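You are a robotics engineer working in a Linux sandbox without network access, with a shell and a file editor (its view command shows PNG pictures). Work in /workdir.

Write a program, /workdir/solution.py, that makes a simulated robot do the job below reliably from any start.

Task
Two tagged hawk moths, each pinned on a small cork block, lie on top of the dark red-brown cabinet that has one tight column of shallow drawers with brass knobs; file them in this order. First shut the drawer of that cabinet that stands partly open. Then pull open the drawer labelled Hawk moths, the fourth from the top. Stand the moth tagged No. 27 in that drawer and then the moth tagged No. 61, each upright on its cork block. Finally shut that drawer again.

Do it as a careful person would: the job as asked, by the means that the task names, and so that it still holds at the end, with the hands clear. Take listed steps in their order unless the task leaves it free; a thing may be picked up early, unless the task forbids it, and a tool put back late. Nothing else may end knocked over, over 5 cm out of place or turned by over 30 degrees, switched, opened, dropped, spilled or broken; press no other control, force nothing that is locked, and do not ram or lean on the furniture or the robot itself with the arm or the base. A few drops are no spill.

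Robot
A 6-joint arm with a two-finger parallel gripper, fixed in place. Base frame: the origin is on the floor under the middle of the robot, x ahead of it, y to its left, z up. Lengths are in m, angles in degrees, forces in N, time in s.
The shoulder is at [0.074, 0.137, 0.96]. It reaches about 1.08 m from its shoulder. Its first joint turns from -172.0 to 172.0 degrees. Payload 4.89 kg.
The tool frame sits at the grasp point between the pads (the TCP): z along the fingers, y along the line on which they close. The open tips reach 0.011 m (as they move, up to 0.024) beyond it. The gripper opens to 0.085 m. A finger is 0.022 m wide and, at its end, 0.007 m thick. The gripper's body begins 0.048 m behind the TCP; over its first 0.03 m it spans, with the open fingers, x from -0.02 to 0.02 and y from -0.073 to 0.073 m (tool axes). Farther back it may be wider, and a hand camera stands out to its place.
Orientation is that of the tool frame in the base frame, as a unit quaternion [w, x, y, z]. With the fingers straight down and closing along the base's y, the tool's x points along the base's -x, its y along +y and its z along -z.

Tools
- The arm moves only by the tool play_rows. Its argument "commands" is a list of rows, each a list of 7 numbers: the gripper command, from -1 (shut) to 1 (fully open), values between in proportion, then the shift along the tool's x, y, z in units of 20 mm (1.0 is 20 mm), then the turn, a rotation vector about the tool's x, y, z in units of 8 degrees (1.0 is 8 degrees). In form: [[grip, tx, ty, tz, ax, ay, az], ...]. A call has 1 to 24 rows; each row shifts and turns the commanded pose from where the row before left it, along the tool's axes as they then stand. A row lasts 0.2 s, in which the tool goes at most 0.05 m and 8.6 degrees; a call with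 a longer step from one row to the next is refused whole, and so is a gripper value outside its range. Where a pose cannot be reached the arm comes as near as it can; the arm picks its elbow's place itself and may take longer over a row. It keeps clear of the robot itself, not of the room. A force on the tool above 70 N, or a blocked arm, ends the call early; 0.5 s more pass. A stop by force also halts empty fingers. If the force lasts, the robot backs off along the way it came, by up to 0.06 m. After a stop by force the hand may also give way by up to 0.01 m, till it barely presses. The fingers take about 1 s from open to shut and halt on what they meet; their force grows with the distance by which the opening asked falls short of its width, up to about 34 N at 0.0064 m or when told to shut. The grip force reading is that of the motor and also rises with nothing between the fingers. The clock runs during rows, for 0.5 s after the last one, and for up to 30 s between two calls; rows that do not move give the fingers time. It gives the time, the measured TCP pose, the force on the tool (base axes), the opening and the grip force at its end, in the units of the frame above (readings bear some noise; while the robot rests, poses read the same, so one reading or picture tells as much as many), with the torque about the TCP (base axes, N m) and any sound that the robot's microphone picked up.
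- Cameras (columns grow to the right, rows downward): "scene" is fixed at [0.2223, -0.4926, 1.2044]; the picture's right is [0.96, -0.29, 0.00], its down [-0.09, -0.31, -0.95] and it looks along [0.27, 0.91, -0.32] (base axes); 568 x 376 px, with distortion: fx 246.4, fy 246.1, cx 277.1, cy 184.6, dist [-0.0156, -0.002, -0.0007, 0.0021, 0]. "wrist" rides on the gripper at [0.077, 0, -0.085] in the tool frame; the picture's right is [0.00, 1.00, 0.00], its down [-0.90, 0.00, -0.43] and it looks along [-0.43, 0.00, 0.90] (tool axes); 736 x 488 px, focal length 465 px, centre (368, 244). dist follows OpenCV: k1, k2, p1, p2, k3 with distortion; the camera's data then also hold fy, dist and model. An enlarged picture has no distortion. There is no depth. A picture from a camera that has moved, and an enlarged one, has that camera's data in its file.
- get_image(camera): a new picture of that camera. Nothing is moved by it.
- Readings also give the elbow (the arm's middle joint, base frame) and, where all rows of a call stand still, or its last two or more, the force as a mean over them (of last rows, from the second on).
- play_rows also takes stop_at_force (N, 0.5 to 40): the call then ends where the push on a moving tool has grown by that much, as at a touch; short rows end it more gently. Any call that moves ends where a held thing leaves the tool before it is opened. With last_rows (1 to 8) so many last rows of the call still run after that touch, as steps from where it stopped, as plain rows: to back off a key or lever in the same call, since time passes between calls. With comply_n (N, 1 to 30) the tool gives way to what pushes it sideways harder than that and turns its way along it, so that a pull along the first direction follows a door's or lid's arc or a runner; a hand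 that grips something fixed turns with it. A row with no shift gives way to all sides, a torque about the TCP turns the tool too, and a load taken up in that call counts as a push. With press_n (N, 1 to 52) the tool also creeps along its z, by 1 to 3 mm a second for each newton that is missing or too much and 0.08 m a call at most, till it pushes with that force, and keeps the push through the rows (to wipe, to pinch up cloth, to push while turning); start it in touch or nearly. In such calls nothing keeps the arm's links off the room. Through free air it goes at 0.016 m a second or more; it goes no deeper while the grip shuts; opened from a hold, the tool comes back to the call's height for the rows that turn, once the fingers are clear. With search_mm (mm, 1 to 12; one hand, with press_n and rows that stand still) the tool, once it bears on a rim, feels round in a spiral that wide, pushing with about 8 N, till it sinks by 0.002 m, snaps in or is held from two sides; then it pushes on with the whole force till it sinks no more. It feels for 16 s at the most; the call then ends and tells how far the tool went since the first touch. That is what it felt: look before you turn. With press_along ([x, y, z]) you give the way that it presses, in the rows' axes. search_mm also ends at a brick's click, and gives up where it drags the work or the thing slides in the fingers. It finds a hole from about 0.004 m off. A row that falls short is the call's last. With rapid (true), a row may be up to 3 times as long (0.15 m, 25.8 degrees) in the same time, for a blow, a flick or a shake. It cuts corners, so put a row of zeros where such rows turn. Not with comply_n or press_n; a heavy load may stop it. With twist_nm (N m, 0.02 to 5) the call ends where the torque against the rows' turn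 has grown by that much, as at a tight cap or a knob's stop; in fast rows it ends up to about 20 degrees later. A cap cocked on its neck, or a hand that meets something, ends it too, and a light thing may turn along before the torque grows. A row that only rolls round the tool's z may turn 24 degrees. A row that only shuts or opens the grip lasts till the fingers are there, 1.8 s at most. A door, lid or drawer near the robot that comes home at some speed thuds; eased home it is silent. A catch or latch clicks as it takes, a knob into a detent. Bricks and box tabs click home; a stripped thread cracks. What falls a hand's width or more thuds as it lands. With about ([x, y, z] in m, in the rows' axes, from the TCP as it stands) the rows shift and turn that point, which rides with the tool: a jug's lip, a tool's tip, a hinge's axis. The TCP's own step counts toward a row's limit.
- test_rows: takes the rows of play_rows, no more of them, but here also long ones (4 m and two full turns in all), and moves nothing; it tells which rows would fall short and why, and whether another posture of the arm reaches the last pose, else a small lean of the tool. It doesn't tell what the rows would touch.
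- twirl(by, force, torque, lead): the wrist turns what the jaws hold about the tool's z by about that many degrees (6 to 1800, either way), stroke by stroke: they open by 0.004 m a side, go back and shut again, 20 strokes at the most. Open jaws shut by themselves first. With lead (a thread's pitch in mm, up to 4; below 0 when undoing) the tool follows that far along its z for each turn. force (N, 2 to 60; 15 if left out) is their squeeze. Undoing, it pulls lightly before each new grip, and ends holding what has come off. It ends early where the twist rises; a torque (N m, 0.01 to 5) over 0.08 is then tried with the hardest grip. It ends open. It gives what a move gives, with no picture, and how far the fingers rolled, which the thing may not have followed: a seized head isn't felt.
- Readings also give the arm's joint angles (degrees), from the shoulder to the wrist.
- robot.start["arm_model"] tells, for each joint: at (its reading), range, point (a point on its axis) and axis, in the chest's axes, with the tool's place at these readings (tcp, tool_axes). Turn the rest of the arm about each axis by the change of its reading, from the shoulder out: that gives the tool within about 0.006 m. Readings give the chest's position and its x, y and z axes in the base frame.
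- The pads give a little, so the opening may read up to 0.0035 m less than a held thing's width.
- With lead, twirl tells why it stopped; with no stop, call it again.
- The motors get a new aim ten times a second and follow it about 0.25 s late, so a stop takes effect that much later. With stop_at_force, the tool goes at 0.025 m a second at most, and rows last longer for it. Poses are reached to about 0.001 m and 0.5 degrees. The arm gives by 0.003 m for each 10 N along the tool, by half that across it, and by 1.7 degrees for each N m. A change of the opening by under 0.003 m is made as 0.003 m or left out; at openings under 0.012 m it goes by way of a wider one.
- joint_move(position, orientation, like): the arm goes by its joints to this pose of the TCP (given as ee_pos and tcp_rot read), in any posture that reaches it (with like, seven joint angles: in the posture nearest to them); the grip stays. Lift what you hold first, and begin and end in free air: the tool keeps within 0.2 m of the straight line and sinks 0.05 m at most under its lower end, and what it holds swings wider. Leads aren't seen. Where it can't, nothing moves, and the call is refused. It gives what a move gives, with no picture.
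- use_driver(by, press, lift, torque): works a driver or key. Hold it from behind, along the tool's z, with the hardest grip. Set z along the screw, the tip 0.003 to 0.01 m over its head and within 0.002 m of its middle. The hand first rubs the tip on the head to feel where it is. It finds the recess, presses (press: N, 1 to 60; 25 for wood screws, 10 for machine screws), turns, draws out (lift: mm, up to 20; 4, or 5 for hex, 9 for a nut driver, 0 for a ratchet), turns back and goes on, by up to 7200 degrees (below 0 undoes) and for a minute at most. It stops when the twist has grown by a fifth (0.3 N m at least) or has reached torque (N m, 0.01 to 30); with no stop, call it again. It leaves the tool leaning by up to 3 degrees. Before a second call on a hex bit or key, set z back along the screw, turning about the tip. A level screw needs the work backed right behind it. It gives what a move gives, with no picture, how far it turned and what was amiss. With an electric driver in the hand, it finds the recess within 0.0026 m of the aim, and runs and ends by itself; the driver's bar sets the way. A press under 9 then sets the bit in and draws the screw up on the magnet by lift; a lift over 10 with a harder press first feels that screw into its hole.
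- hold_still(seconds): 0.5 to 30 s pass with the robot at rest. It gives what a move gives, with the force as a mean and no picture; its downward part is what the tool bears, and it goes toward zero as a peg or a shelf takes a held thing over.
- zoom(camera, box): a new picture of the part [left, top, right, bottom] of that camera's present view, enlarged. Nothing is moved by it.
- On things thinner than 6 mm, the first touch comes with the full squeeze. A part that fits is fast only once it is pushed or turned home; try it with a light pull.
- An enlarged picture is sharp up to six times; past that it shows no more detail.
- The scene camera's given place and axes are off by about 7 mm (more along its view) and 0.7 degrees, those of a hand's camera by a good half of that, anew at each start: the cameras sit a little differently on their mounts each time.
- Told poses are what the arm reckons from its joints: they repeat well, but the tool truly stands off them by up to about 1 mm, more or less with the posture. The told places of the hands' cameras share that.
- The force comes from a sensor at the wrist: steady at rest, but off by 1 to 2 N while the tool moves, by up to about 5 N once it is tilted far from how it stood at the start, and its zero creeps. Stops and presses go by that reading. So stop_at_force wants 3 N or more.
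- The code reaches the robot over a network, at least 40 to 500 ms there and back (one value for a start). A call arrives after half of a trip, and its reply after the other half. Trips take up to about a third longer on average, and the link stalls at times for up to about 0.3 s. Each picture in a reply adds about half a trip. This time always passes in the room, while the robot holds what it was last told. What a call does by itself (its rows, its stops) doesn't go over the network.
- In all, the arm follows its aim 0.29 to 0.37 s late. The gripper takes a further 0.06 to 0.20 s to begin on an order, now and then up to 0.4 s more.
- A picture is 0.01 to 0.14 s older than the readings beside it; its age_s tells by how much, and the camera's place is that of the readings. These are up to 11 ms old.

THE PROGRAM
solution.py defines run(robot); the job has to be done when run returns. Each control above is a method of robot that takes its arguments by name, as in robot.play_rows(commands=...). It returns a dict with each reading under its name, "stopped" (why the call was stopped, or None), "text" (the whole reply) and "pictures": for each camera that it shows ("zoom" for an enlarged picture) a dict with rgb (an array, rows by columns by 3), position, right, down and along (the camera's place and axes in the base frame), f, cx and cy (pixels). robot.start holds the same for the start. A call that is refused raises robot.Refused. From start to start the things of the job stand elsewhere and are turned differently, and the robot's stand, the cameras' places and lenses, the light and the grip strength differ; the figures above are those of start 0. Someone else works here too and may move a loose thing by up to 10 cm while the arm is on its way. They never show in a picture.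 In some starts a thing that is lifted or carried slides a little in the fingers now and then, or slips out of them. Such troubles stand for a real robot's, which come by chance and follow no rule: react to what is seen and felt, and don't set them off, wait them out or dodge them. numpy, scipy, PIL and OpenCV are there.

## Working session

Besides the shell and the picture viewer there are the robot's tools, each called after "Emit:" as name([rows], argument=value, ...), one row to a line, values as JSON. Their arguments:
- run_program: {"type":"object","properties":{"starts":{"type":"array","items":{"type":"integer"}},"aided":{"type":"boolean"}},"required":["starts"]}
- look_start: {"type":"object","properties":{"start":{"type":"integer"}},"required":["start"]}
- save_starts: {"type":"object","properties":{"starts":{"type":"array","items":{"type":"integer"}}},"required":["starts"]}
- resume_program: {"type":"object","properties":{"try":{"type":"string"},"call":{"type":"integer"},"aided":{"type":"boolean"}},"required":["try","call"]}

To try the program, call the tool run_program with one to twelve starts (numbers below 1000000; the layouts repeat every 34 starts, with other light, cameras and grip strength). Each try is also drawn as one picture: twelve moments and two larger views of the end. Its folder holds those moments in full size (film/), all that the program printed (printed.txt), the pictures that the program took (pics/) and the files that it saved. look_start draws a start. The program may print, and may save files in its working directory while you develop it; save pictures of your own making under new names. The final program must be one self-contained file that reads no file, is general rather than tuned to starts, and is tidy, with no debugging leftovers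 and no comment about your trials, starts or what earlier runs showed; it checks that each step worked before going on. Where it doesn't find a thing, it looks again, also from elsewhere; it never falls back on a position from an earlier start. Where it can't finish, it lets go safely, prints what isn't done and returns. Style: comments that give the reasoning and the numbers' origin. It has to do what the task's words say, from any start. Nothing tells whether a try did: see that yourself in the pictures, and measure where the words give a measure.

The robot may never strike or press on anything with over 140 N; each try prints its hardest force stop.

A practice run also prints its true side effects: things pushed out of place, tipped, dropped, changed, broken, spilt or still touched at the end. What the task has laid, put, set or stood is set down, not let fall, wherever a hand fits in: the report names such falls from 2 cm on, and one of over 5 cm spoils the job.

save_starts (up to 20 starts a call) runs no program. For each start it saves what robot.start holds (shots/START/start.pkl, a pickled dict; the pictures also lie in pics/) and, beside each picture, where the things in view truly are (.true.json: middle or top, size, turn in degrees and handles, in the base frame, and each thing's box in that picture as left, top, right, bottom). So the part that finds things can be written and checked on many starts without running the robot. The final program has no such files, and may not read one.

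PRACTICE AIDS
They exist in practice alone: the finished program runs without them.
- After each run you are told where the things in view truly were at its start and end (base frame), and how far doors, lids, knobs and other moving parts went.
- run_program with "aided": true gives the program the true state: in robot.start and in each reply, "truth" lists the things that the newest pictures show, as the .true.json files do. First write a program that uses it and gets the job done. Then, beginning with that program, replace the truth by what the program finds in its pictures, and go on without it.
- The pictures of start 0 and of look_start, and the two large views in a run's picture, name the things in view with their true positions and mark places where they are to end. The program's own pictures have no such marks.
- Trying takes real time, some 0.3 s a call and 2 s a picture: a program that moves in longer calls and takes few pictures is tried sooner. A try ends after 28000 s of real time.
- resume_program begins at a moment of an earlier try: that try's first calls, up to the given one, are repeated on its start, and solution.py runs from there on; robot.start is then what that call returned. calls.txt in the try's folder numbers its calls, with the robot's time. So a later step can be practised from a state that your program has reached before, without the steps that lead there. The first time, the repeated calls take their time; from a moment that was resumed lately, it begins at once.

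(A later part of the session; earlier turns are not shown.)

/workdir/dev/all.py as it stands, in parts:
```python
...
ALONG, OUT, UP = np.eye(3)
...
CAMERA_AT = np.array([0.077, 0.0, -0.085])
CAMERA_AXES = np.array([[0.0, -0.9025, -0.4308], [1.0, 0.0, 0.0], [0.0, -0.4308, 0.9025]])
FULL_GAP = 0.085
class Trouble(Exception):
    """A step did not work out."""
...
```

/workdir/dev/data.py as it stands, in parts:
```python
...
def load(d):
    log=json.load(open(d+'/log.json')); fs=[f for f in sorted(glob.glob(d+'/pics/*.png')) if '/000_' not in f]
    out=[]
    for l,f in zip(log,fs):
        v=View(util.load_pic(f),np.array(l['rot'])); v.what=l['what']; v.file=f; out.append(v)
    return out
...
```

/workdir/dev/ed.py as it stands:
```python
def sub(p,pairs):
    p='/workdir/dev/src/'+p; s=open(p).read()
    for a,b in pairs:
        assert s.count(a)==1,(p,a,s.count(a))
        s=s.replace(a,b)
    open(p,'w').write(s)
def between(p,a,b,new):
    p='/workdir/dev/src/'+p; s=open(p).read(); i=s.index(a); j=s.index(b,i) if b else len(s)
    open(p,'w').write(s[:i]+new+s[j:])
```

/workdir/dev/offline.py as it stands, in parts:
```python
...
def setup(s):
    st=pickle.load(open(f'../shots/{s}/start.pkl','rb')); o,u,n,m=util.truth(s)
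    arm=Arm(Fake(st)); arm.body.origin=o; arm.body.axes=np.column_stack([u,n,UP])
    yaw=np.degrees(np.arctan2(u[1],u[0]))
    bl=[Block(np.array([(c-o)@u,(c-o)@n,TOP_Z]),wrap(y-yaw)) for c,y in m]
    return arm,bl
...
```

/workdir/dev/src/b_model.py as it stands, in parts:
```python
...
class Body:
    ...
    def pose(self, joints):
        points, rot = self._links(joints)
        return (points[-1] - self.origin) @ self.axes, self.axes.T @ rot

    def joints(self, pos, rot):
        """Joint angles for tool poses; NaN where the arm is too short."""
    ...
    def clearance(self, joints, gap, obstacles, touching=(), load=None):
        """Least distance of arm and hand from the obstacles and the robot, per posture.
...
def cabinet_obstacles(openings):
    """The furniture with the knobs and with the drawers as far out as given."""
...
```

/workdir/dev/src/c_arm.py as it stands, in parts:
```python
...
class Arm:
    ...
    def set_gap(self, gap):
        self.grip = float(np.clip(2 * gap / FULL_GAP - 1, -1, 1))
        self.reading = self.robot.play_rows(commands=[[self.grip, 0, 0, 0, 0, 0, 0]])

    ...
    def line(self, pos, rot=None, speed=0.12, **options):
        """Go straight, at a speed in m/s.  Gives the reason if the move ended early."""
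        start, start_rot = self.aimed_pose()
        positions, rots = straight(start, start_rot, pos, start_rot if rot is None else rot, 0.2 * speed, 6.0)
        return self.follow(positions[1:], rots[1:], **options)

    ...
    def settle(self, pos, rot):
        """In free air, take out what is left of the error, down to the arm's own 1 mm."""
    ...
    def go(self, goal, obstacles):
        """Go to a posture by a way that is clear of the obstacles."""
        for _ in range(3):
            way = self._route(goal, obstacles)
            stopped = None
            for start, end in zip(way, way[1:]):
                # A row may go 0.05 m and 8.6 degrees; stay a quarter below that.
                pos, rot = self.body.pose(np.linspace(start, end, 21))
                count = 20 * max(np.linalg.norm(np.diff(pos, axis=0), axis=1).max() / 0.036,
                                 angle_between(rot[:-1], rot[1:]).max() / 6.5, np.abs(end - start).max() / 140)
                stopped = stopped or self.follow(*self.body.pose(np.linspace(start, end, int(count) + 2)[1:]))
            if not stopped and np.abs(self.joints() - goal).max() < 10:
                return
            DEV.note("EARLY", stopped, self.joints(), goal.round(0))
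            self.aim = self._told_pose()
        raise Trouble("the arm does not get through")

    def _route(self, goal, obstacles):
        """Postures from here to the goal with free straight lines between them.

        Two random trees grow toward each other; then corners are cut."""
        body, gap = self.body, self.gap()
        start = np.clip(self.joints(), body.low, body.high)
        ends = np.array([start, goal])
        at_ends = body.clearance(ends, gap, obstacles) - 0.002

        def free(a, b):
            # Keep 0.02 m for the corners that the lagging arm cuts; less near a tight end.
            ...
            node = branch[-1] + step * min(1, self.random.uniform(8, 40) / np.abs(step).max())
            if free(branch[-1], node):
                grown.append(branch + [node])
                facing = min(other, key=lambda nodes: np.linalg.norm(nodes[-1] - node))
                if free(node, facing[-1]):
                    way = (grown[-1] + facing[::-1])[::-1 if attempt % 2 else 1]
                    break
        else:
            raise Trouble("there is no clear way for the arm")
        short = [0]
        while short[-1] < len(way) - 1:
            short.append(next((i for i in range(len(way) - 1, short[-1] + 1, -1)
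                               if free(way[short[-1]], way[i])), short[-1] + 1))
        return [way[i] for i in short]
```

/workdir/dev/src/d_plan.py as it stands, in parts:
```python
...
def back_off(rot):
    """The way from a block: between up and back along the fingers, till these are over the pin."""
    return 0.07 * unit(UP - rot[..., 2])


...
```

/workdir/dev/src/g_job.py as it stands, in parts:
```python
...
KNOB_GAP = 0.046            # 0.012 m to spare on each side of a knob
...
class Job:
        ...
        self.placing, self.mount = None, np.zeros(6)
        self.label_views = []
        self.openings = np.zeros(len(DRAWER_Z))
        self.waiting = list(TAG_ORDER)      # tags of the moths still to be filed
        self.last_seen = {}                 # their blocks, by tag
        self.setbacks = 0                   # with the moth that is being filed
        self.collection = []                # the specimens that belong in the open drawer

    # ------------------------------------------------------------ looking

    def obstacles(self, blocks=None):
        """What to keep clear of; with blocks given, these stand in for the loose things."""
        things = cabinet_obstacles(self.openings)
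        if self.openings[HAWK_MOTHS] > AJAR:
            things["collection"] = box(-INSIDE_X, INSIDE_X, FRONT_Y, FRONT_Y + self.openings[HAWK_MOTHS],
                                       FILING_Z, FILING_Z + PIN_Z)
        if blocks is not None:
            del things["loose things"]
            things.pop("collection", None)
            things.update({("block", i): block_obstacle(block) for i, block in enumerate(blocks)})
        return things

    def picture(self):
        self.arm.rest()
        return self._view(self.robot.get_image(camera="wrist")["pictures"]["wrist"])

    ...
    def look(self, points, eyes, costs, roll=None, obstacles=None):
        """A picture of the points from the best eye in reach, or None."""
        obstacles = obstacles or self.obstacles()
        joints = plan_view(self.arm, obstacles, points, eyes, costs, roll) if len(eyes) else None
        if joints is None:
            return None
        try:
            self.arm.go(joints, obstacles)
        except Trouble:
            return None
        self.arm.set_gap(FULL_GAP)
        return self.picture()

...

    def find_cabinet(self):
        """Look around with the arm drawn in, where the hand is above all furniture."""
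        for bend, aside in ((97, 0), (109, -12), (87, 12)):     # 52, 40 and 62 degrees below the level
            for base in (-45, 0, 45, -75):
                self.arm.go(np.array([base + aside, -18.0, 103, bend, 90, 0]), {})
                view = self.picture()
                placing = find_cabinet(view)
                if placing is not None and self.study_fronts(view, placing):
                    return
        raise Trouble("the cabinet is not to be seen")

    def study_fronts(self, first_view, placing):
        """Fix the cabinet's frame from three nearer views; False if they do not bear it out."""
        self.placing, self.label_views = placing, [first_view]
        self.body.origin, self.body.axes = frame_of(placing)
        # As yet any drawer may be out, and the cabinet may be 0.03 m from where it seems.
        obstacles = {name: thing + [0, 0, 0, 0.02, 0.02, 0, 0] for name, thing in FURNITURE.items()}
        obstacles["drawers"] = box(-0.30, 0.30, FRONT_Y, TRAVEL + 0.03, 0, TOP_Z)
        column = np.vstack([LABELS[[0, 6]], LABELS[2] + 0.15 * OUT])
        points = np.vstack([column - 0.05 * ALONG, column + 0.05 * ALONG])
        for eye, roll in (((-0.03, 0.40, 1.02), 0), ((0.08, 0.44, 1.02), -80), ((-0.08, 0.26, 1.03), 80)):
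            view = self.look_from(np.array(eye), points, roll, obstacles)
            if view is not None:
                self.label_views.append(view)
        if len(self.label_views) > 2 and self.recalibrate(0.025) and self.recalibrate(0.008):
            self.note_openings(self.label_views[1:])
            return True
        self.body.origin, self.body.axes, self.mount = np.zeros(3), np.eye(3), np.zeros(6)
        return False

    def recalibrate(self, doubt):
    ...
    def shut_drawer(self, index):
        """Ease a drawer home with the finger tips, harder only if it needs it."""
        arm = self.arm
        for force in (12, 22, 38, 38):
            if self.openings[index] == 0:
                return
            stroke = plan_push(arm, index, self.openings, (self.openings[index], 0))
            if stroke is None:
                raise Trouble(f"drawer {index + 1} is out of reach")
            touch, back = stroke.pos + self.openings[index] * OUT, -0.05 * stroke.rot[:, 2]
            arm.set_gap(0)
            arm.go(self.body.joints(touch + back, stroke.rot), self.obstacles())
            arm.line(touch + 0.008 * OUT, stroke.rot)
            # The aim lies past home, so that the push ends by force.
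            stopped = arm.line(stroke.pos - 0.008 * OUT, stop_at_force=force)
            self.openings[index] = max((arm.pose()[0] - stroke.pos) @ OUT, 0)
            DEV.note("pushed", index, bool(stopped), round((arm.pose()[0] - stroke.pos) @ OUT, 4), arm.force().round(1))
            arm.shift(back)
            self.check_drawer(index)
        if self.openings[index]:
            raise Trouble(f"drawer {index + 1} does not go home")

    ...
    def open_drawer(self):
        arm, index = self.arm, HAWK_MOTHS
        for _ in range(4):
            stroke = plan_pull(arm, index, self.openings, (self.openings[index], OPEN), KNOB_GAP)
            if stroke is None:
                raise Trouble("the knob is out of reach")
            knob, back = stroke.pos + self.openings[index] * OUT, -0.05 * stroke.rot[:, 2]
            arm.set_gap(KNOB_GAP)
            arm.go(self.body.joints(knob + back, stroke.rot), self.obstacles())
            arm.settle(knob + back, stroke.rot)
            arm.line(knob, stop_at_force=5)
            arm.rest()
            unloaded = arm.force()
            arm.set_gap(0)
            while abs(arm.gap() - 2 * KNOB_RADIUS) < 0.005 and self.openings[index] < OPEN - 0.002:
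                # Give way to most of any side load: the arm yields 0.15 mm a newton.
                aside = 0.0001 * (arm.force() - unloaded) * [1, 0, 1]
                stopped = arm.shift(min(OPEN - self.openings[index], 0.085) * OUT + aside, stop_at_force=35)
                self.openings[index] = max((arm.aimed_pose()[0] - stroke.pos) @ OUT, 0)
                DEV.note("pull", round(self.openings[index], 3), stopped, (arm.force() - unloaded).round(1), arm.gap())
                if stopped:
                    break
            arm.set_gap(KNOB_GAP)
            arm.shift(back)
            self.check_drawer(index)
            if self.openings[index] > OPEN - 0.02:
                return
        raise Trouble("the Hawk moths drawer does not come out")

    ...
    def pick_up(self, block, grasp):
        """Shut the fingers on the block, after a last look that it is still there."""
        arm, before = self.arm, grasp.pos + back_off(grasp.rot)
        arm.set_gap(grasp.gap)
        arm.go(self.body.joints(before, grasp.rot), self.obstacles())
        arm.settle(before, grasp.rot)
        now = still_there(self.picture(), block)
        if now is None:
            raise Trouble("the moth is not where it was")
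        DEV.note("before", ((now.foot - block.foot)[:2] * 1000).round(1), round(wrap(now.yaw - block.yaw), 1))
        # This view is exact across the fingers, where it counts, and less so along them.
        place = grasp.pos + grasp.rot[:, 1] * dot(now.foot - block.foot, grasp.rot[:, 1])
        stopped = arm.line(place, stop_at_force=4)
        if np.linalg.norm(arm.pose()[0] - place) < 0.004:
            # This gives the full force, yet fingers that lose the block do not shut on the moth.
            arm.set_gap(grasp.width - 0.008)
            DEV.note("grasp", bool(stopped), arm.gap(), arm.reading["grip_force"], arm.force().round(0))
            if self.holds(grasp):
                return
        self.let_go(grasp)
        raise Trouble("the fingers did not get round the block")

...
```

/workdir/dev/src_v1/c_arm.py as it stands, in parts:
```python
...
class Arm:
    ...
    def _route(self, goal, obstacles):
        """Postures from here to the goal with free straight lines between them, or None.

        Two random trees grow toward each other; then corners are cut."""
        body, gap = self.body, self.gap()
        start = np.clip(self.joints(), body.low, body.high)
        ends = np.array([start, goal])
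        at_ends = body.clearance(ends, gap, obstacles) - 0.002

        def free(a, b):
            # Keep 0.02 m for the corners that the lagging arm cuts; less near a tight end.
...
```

```bash
cd /workdir/dev; export OMP_NUM_THREADS=1; cat offline.py; cat > t28.py <<'E'
from offline import *
import json,glob
arm,bl=setup(29); b=arm.body
for base in (30,35,40,42.5,45,57):
    print(base,[b.clearance(np.array([base,sh,103,97,90,0.]),0.085,{}).round(3)[0] for sh in (-18,-14,-10,-5,0)])
for s in range(34):
    j=json.load(open(glob.glob(f'/workdir/shots/{s}/pics/*scene.json')[0])) if glob.glob(f'/workdir/shots/{s}/pics/*scene.json') else None
    import pickle
    d=pickle.load(open(f'/workdir/shots/{s}/start.pkl','rb'))
    print(s,np.round(d['pictures']['scene']['position'],3),np.round(d['pictures']['scene']['along'],2),np.round(d['chest position'],3))
E
python3 t28.py
```

```text
import pickle,time,sys
exec(''.join(open(f'src/{f}.py').read() for f in ['a_head','b_model','c_arm','d_plan']))
import util
class Fake:
    def __init__(s,start): s.start=start
def setup(s):
    st=pickle.load(open(f'../shots/{s}/start.pkl','rb')); o,u,n,m=util.truth(s)
    arm=Arm(Fake(st)); arm.body.origin=o; arm.body.axes=np.column_stack([u,n,UP])
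    yaw=np.degrees(np.arctan2(u[1],u[0]))
    bl=[Block(np.array([(c-o)@u,(c-o)@n,TOP_Z]),wrap(y-yaw)) for c,y in m]
    return arm,bl
def setq(arm,q): arm.reading=dict(arm.reading); arm.reading['joint angles']=list(np.insert(q,2,0))
def lean(R): return np.degrees(np.arccos(min(1,-R[2,2])))
if __name__=='__main__':
  for s in map(int,sys.argv[1:] or range(34)):
    arm,bl=setup(s); b=arm.body; t=time.time()
    op=np.zeros(12); op[2]=0.12
    P=plan_push(arm,2,op,(0.12,0)); op[2]=0
    if P: setq(arm,b.joints(P.pos+0.05*OUT,P.rot))
    Q=plan_pull(arm,3,op,(0,0.335),0.046); op[3]=0.335
    P2=plan_push(arm,3,op,(0.335,0))
    sl=lambda S: 'NONE' if S is None else '%2.0f'%np.degrees(np.arccos(-S.rot[1,2]))
    out=f'{s} push {sl(P)} pull {sl(Q)} shut {sl(P2)} t {time.time()-t:.1f} |'
    ob=cabinet_obstacles(op)
    for k,(x,y) in enumerate([(x,y) for x in (-0.2,-0.08,0.02,0.13,0.21) for y in (-0.128,-0.222)]): ob['c',k]=block_obstacle(Block(np.array([x,y+0.335,0.614]),180))
    yaws=np.arange(0,360,30.0)
    spots=free_spots(np.arange(-0.22,0.221,0.02),np.arange(0.02,0.3,0.01),0.614,yaws,np.where(yaws==180,0,np.where(yaws%90==0,0.3,0.6)),ob,('floor',3))
    for i in (0,1):
        t=time.time(); o2=dict(ob); o2['other']=block_obstacle(bl[1-i])
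        T=plan_transfer(b,bl[i],'cabinet',spots,('floor',3),o2)
        if T is None: out+=f' NONE({len(grasps(b,bl[i],o2,"cabinet"))})'
        else:
            q=b.joints(T.grasp,T.rot)
            out+=f' lean {lean(T.rot):2.0f} sk {(np.degrees(np.arctan2(T.rot[1,1],T.rot[0,1]))-bl[i].yaw+45)%90-45:3.0f} w {T.width:.3f} gap {T.gap:.3f} cl {b.clearance(q,T.gap,o2,("cabinet",))[0]:.3f} spot {T.spot.foot[:2].round(2)} {T.spot.yaw:3.0f} n {len(T.way[0])}'
        out+=f' t {time.time()-t:.1f} |'
    print(out,len(spots),flush=True)
30 [np.float64(-0.001), np.float64(0.018), np.float64(0.042), np.float64(0.075), np.float64(0.079)]
35 [np.float64(-0.01), np.float64(0.013), np.float64(0.039), np.float64(0.074), np.float64(0.079)]
40 [np.float64(-0.018), np.float64(0.009), np.float64(0.036), np.float64(0.072), np.float64(0.079)]
42.5 [np.float64(-0.02), np.float64(0.007), np.float64(0.035), np.float64(0.072), np.float64(0.079)]
45 [np.float64(-0.022), np.float64(0.006), np.float64(0.035), np.float64(0.071), np.float64(0.079)]
57 [np.float64(-0.019), np.float64(0.007), np.float64(0.034), np.float64(0.07), np.float64(0.079)]
0 [ 0.222 -0.493  1.204] [ 0.27  0.91 -0.32] [-0.   -0.    0.96]
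1 [0.397 0.644 1.363] [-0.36 -0.8  -0.48] [0.   0.   0.96]
2 [ 0.054 -0.648  1.36 ] [ 0.51  0.19 -0.84] [ 0.   -0.    0.96]
3 [0.397 0.493 1.205] [-0.35 -0.89 -0.29] [0.   0.   0.96]
4 [0.22  0.493 1.203] [ 0.03 -0.89 -0.45] [-0.   -0.    0.96]
5 [0.054 0.644 1.204] [ 0.5  -0.76 -0.41] [-0.    0.    0.96]
6 [0.4   0.492 1.206] [ 0.03 -0.98 -0.17] [-0.    0.    0.96]
7 [ 0.055 -0.644  1.205] [ 0.62  0.73 -0.29] [0.   0.   0.96]
8 [ 0.056 -0.501  1.361] [ 0.7  -0.14 -0.7 ] [-0.   -0.    0.96]
9 [0.053 0.493 1.362] [ 0.32 -0.79 -0.53] [-0.   -0.    0.96]
10 [ 0.057 -0.5    1.204] [ 0.9  -0.04 -0.43] [0.   0.   0.96]
11 [0.225 0.494 1.364] [ 0.57 -0.75 -0.34] [-0.    0.    0.96]
12 [0.402 0.493 1.204] [ 0.27 -0.89 -0.36] [-0.    0.    0.96]
13 [ 0.055 -0.499  1.361] [ 0.65  0.12 -0.75] [ 0.   -0.    0.96]
14 [ 0.056 -0.499  1.362] [ 0.75  0.07 -0.66] [-0.   -0.    0.96]
15 [0.224 0.493 1.206] [ 0.43 -0.9  -0.07] [ 0.   -0.    0.96]
16 [0.405 0.494 1.205] [ 0.59 -0.78 -0.21] [-0.   -0.    0.96]
17 [0.398 0.492 1.204] [-0.2  -0.92 -0.35] [0.   0.   0.96]
18 [0.403 0.644 1.363] [ 0.39 -0.79 -0.47] [-0.   -0.    0.96]
19 [ 0.056 -0.498  1.362] [ 0.71  0.2  -0.67] [ 0.   -0.    0.96]
20 [ 0.225 -0.498  1.361] [ 0.62  0.18 -0.76] [-0.    0.    0.96]
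21 [0.403 0.493 1.205] [ 0.35 -0.89 -0.3 ] [0.   0.   0.96]
22 [0.399 0.493 1.364] [-0.14 -0.9  -0.4 ] [0.   0.   0.96]
23 [0.056 0.495 1.204] [ 0.67 -0.61 -0.42] [ 0.   -0.    0.96]
24 [0.224 0.643 1.208] [ 0.45 -0.89  0.13] [0.   0.   0.96]
25 [-0.034 -0.232  1.494] [ 0.4  -0.48 -0.78] [ 0.   -0.    0.96]
26 [0.399 0.642 1.365] [-0.12 -0.96 -0.24] [-0.    0.    0.96]
27 [0.056 0.496 1.363] [ 0.76 -0.47 -0.44] [-0.   -0.    0.96]
28 [0.224 0.493 1.206] [ 0.45 -0.89 -0.09] [ 0.   -0.    0.96]
29 [ 0.053 -0.493  1.365] [ 0.34  0.9  -0.26] [-0.   -0.    0.96]
30 [ 0.057 -0.648  1.204] [ 0.9   0.26 -0.35] [0.   0.   0.96]
31 [0.058 0.498 1.365] [ 0.93 -0.25 -0.27] [-0.   -0.    0.96]
32 [0.401 0.643 1.364] [ 0.15 -0.9  -0.4 ] [ 0.   -0.    0.96]
33 [ 0.055 -0.501  1.361] [ 0.62 -0.11 -0.78] [ 0.   -0.    0.96]
```

```bash
cd /workdir/dev; export OMP_NUM_THREADS=1; cat > t23.py <<'E'
from offline import *
arm,bl=setup(4); b=arm.body
ob=cabinet_obstacles(np.eye(12)[2]*0.12)
arms=[setup(s)[0] for s in range(34)]
bases=np.array([-87,-75,-63,-57,-45,-33,-12,0,12,33,45,57])
print(bases)
for post in ([-18,103,97],[-18,103,109],[-18,103,87],[-14,98,96],[-12,100,100],[-12,100,112],[-12,100,90],[-12,104,104],[-12,104,116],[-12,104,94],[-11,108,109],[-11,108,121],[-11,108,99],[-11,95,96]):
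    J=np.array([[j,*post,90,0] for j in bases],float)
    cl=np.array([a.body.clearance(J,0.085,ob) for a in arms])
    b.origin,b.axes=np.zeros(3),np.eye(3)
    p,R=b.pose(J[7]); al=R@CAMERA_AXES[:,2]
    print(post,'eye',(p+R@CAMERA_AT).round(2),'down %.0f'%np.degrees(-np.arcsin(al[2])),'min',(cl.min(0)*1000).astype(int),cl.argmin(0)[[0,4,7,10]])
E
python3 t23.py
```

```text
[-87 -75 -63 -57 -45 -33 -12   0  12  33  45  57]
[-18, 103, 97] eye [0.37 0.13 1.25] down 52 min [ 66  61  59  59  50  45  54  31  25  -6 -22 -19] [ 5 13 13 29]
[-18, 103, 109] eye [0.4  0.13 1.26] down 40 min [ 66  61  59  59  50  45  54   6   6  -6 -22 -19] [ 5 13 13 29]
[-18, 103, 87] eye [0.35 0.13 1.24] down 62 min [ 66  61  59  59  50  45  39  38  37  -6 -22 -19] [ 5 13  4 29]
[-14, 98, 96] eye [0.4  0.13 1.26] down 52 min [59 61 59 59 59 50 54  9 -1 14  5  6] [ 5 13 13 29]
[-12, 100, 100] eye [0.42 0.13 1.24] down 52 min [ 68  61  59  59  59  53  50   7 -17  27  20  20] [30 15 13 29]
[-12, 100, 112] eye [0.45 0.13 1.26] down 40 min [ 68  61  59  59  59  46  37   5 -36  27  20  20] [30 15 13 29]
[-12, 100, 90] eye [0.39 0.13 1.23] down 62 min [68 61 59 59 59 53 29 25  3 27 20 20] [30 15 13 29]
[-12, 104, 104] eye [0.42 0.13 1.21] down 52 min [ 68  61  59  59  59  53  23  11 -17  23  20  20] [30 15 13 29]
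[-12, 104, 116] eye [0.45 0.13 1.23] down 40 min [ 68  61  59  59  59  49  37   6 -36  27  20  20] [30 15 13 29]
[-12, 104, 94] eye [0.39 0.13 1.21] down 62 min [68 61 59 59 59 53  1  1  1  1  1  1] [30 15  1 13]
[-11, 108, 109] eye [0.42 0.13 1.18] down 52 min [ 68  61  59  59  59  54  -9  -9 -22  -9  -9  -9] [30 15  1 13]
[-11, 108, 121] eye [0.45 0.13 1.2 ] down 40 min [ 68  61  59  59  59  54  25  11 -40  25  25  25] [30 15 13 13]
[-11, 108, 99] eye [0.4  0.13 1.17] down 62 min [ 68  61  59  59  59  54 -30 -29 -30 -30 -30 -30] [30 15  4 13]
[-11, 95, 96] eye [0.42 0.13 1.27] down 52 min [ 58  61  59  59  59  54  51   5 -23  33  27  27] [ 5 15 13 29]
```

```bash
cd /workdir/dev; export OMP_NUM_THREADS=1; cat ed.py; cat > t23.py <<'E'
from offline import *
ob=cabinet_obstacles(np.eye(12)[2]*0.12)
arms=[setup(s)[0] for s in range(34)]
seq=[np.array([base+aside,sh,85-sh,bend,90,0.]) for bend,aside in ((97,0),(109,-12),(87,12)) for base,sh in ((-45,-18),(0,-18),(45,-12),(-75,-18))]
prev=None
for q in seq:
    cl=np.array([a.body.clearance(np.linspace(a.joints() if prev is None else prev,q,40),0.085,ob).min() for a in arms])
    own=arms[0].body.clearance(np.linspace(arms[0].joints() if prev is None else prev,q,40),0.085,{}).min()
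    o=np.argsort(cl)[:3]
    print(q,'own %.3f'%own,[(int(i),int(cl[i]*1000)) for i in o]); prev=q
E
python3 t23.py
```

```text
def sub(p,pairs):
    p='/workdir/dev/src/'+p; s=open(p).read()
    for a,b in pairs:
        assert s.count(a)==1,(p,a,s.count(a))
        s=s.replace(a,b)
    open(p,'w').write(s)
def between(p,a,b,new):
    p='/workdir/dev/src/'+p; s=open(p).read(); i=s.index(a); j=s.index(b,i) if b else len(s)
    open(p,'w').write(s[:i]+new+s[j:])
[-45. -18. 103.  97.  90.   0.] own 0.079 [(9, 2), (5, 4), (4, 10)]
[  0. -18. 103.  97.  90.   0.] own 0.065 [(13, 31), (1, 59), (18, 59)]
[ 45. -12.  97.  97.  90.   0.] own 0.017 [(13, 9), (29, 17), (31, 17)]
[-75. -18. 103.  97.  90.   0.] own 0.020 [(13, -7), (29, 20), (16, 20)]
[-57. -18. 103. 109.  90.   0.] own 0.079 [(15, 59), (30, 59), (18, 63)]
[-12. -18. 103. 109.  90.   0.] own 0.079 [(13, 45), (18, 59), (1, 59)]
[ 33. -12.  97. 109.  90.   0.] own 0.027 [(13, -20), (29, 27), (31, 27)]
[-87. -18. 103. 109.  90.   0.] own 0.027 [(13, -29), (29, 27), (31, 27)]
[-33. -18. 103.  87.  90.   0.] own 0.067 [(13, 45), (18, 59), (1, 59)]
[ 12. -18. 103.  87.  90.   0.] own 0.038 [(31, 37), (29, 37), (13, 37)]
[ 57. -12.  97.  87.  90.   0.] own 0.007 [(29, 6), (31, 6), (16, 6)]
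[-63. -18. 103.  87.  90.   0.] own 0.016 [(13, 15), (29, 15), (16, 16)]
```

```bash
cd /workdir/dev; python3 - <<'E'
from ed import *
between('g_job.py','    def find_cabinet(self):','    def study_fronts','''    def find_cabinet(self):
        """Look around with the arm drawn in, where the hand is above all furniture."""
        for bend, aside in ((97, 0), (109, -12), (87, 12)):     # 52, 40 and 62 degrees below the level
            # Turned to the left, the upper arm has the mast behind it and cannot lean back as far.
            for base, shoulder in ((-45, -18), (0, -18), (45, -12), (-75, -18)):
                if self.arm.go(np.array([base + aside, shoulder, 85.0 - shoulder, bend, 90, 0]), {}):
                    view = self.picture()
                    placing = find_cabinet(view)
                    if placing is not None and self.study_fronts(view, placing):
                        return
        raise Trouble("the cabinet is not to be seen")

''')
sub('g_job.py',[('''        if joints is None:
            return None
        try:
            self.arm.go(joints, obstacles)
        except Trouble:
            return None
        self.arm.set_gap(FULL_GAP)
''','''        if joints is None or not self.arm.go(joints, obstacles):
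            return None
        self.arm.set_gap(FULL_GAP)
'''),
('''            arm.set_gap(0)
            arm.go(self.body.joints(touch + back, stroke.rot), self.obstacles())
            arm.line(touch + 0.008 * OUT, stroke.rot)
''','''            self.approach(touch + back, stroke.rot, 0)
            arm.line(touch + 0.008 * OUT, stroke.rot)
'''),
('''            arm.set_gap(KNOB_GAP)
            arm.go(self.body.joints(knob + back, stroke.rot), self.obstacles())
            arm.settle(knob + back, stroke.rot)
''','''            self.approach(knob + back, stroke.rot, KNOB_GAP)
'''),
('''        arm, before = self.arm, grasp.pos + back_off(grasp.rot)
        arm.set_gap(grasp.gap)
        arm.go(self.body.joints(before, grasp.rot), self.obstacles())
        arm.settle(before, grasp.rot)
''','''        arm = self.arm
        self.approach(grasp.pos + back_off(grasp.rot), grasp.rot, grasp.gap)
'''),
('''    # ------------------------------------------------------------ looking

    def obstacles(''','''    def obstacles('''),
('''    def picture(self):
''','''    def approach(self, pos, rot, gap):
        """Bring the hand to a pose in free air, with the fingers that far apart."""
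        self.arm.set_gap(gap)
        if not self.arm.go(self.body.joints(pos, rot), self.obstacles()):
            raise Trouble("the arm does not get through")
        self.arm.settle(pos, rot)

    # ------------------------------------------------------------ looking

    def picture(self):
'''),
])
sub('c_arm.py',[('''        """Go to a posture by a way that is clear of the obstacles."""
        for _ in range(3):
            way = self._route(goal, obstacles)
            stopped = None
''','''        """Go to a posture by a way that is clear of the obstacles; False if that fails."""
        for _ in range(3):
            way = self._route(goal, obstacles)
            if way is None:
                return False
            stopped = None
'''),
('''< 10:
                return
''','''< 10:
                return True
'''),
('''        raise Trouble("the arm does not get through")
''','''        return False
'''),
('''with free straight lines between them.
''','''with free straight lines between them, or None.
'''),
('''            raise Trouble("there is no clear way for the arm")
''','''            return None
'''),
])
E
cat sim.py; sh build.sh dev
```

```text
"""Planning-only simulation of the job with true places, all layouts."""
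import pickle,time,sys
exec(compile(''.join(open(f'src/{f}.py').read() for f in ['a_head','b_model','c_arm','d_plan','e_view','f_see','g_job']),'all2.py','exec'))
import util
class D:
    def __getattr__(s,n): return lambda *a: None
DEV=D()
class Fake:
    Refused=KeyError
    def __init__(s,start): s.start=start
COLL=[Block(np.array([x,y+0.333,0.614]),180) for x,y in [(x,-0.225) for x in(-0.219,-0.108,0,0.115,0.221)]+[(x,-0.130) for x in(-0.196,-0.078,0.022,0.132,0.223)]]
def setup(s):
    st=pickle.load(open(f'../shots/{s}/start.pkl','rb')); o,u,n,m=util.truth(s)
    job=Job(Fake(st)); arm=job.arm; arm.reading=dict(st); b=arm.body
    yaw=np.degrees(np.arctan2(u[1],u[0])); job.true=(np.array([o[0],o[1],yaw]))
    job.bl=[Block(np.array([(c-o)@u,(c-o)@n,TOP_Z]),wrap(y-yaw)) for c,y in m]
    job.log=[]
    def put(q):
        arm.reading['joint angles']=list(np.insert(q,2,0)); p,R=b.pose(q); p=p@b.axes.T+b.origin; R=b.axes@R
        x,y,z,w=Rotation.from_matrix(R).as_quat(); arm.reading['ee_pos']=p; arm.reading['tcp_rot']=[w,x,y,z]; arm.aim=(p,R)
    def follow(P,R,**k):
        if len(P): put(b.joints(P[-1],R[-1]))
    def set_gap(g): arm.reading['finger_gap']=g
    r0=arm._route
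    def route(goal,ob):
        t=time.time()
        try: w=r0(goal,ob)
        except Trouble: job.log.append('NOROUTE(%s)'%sys._getframe(3).f_code.co_name); raise
        if time.time()-t>3: job.log.append('slow%.0f(%s)'%(time.time()-t,sys._getframe(3).f_code.co_name))
        return w
    arm._route=route; arm.follow=follow; arm.set_gap=set_gap; arm.put=put
    class V: pass
    def picture():
        v=V(); p,R=arm.pose(); v.eye=p+R@CAMERA_AT; v.axes=R@CAMERA_AXES; return v
    job.picture=picture
    return job
def shows(v,b):
    s=(b.foot+WING_Z*UP-v.eye)@v.axes; a,d=abs(s[0]/s[2]),s[1]/s[2]
    return a<0.75 and abs(d)<0.48 and (d<0.12 or a<0.27) and unit(v.eye-b.foot)[2]>0.64 and in_line_of_sight(v.eye[None],b.foot+WING_Z*UP+np.array([[0.015,0,0],[-0.015,0,0],[0,0.015,0],[0,-0.015,0]]),{0:FURNITURE['chamber']})[0]
def transfer(job,b,others):
    arm=job.arm; g,P,R,end,spot=job.plan(b,others,False)
    arm.set_gap(g.gap); arm.go(job.body.joints(g.pos+back_off(g.rot),g.rot),job.obstacles())
    p,r=arm.pose(); s=(b.foot+WING_Z*UP-p-r@CAMERA_AT); el=np.degrees(np.arcsin(-unit(s)[2]))
    arm.follow(end[None],R[-1:]); n=arm.pose()[0]; job.let_go(g)
    job.log.append('lean %.0f sk %.0f el %.0f %s%s|'%(np.degrees(np.arccos(min(1,-g.rot[2,2]))),g.skew,el,(spot.foot[:2]*100).round().astype(int),'' if np.linalg.norm(arm.pose()[0]-n)>0.06 else ' NOBACK'))
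    return spot
if __name__=='__main__':
  for s in map(int,sys.argv[1:] or range(34)):
    job=setup(s); arm=job.arm; t=time.time()
    try:
        arm.go(np.array([-45.,-18,103,97,90,0]),{})
        if s in(0,7,19,23,27,31,29): arm.go(np.array([0.,-18,103,97,90,0]),{})
        job.recalibrate=lambda d: True; job.note_openings=lambda v: range(12)
        assert job.study_fronts(None,job.true); job.log.append('v%d'%len(job.label_views))
        job.openings[2]=0.12; job.shut_open_drawers()
        arm.set_gap=lambda g: arm.reading.__setitem__('finger_gap',g or 0.022); arm.rest=lambda:0
        job.open_drawer(); arm.set_gap=lambda g: arm.reading.__setitem__('finger_gap',g)
        job.openings[3]=0.333
        seen=[]
        specimens_in_drawer=lambda v,a,z: (seen.append(v) or list(job.collection or COLL),[])
        job.survey_drawer(); job.log.append('eye %s'%seen[0].eye.round(2))
        bl=list(job.bl); moths_on_top=lambda v: [b for b in bl if shows(v,b)]
        job.enlarged=lambda v,p: v; read_tag=lambda v,b: '27'
        job.find_moths(); job.log.append('tags %s'%[int(bool(job.read(bl[i],[bl[1-i]]))) for i in(0,1)])
        for k in(0,1):
            job.collection=list(COLL)
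            for i in(k,1-k):
                job.collection.append(transfer(job,bl[i],[bl[1-i]] if i==k else [])); job.look_into_drawer(1)
        job.shut_drawer(3)
    except Trouble as e: job.log.append('TROUBLE '+str(e))
    print(s,'t%.0f'%(time.time()-t),*job.log,flush=True)
1476 ../solution.py
```

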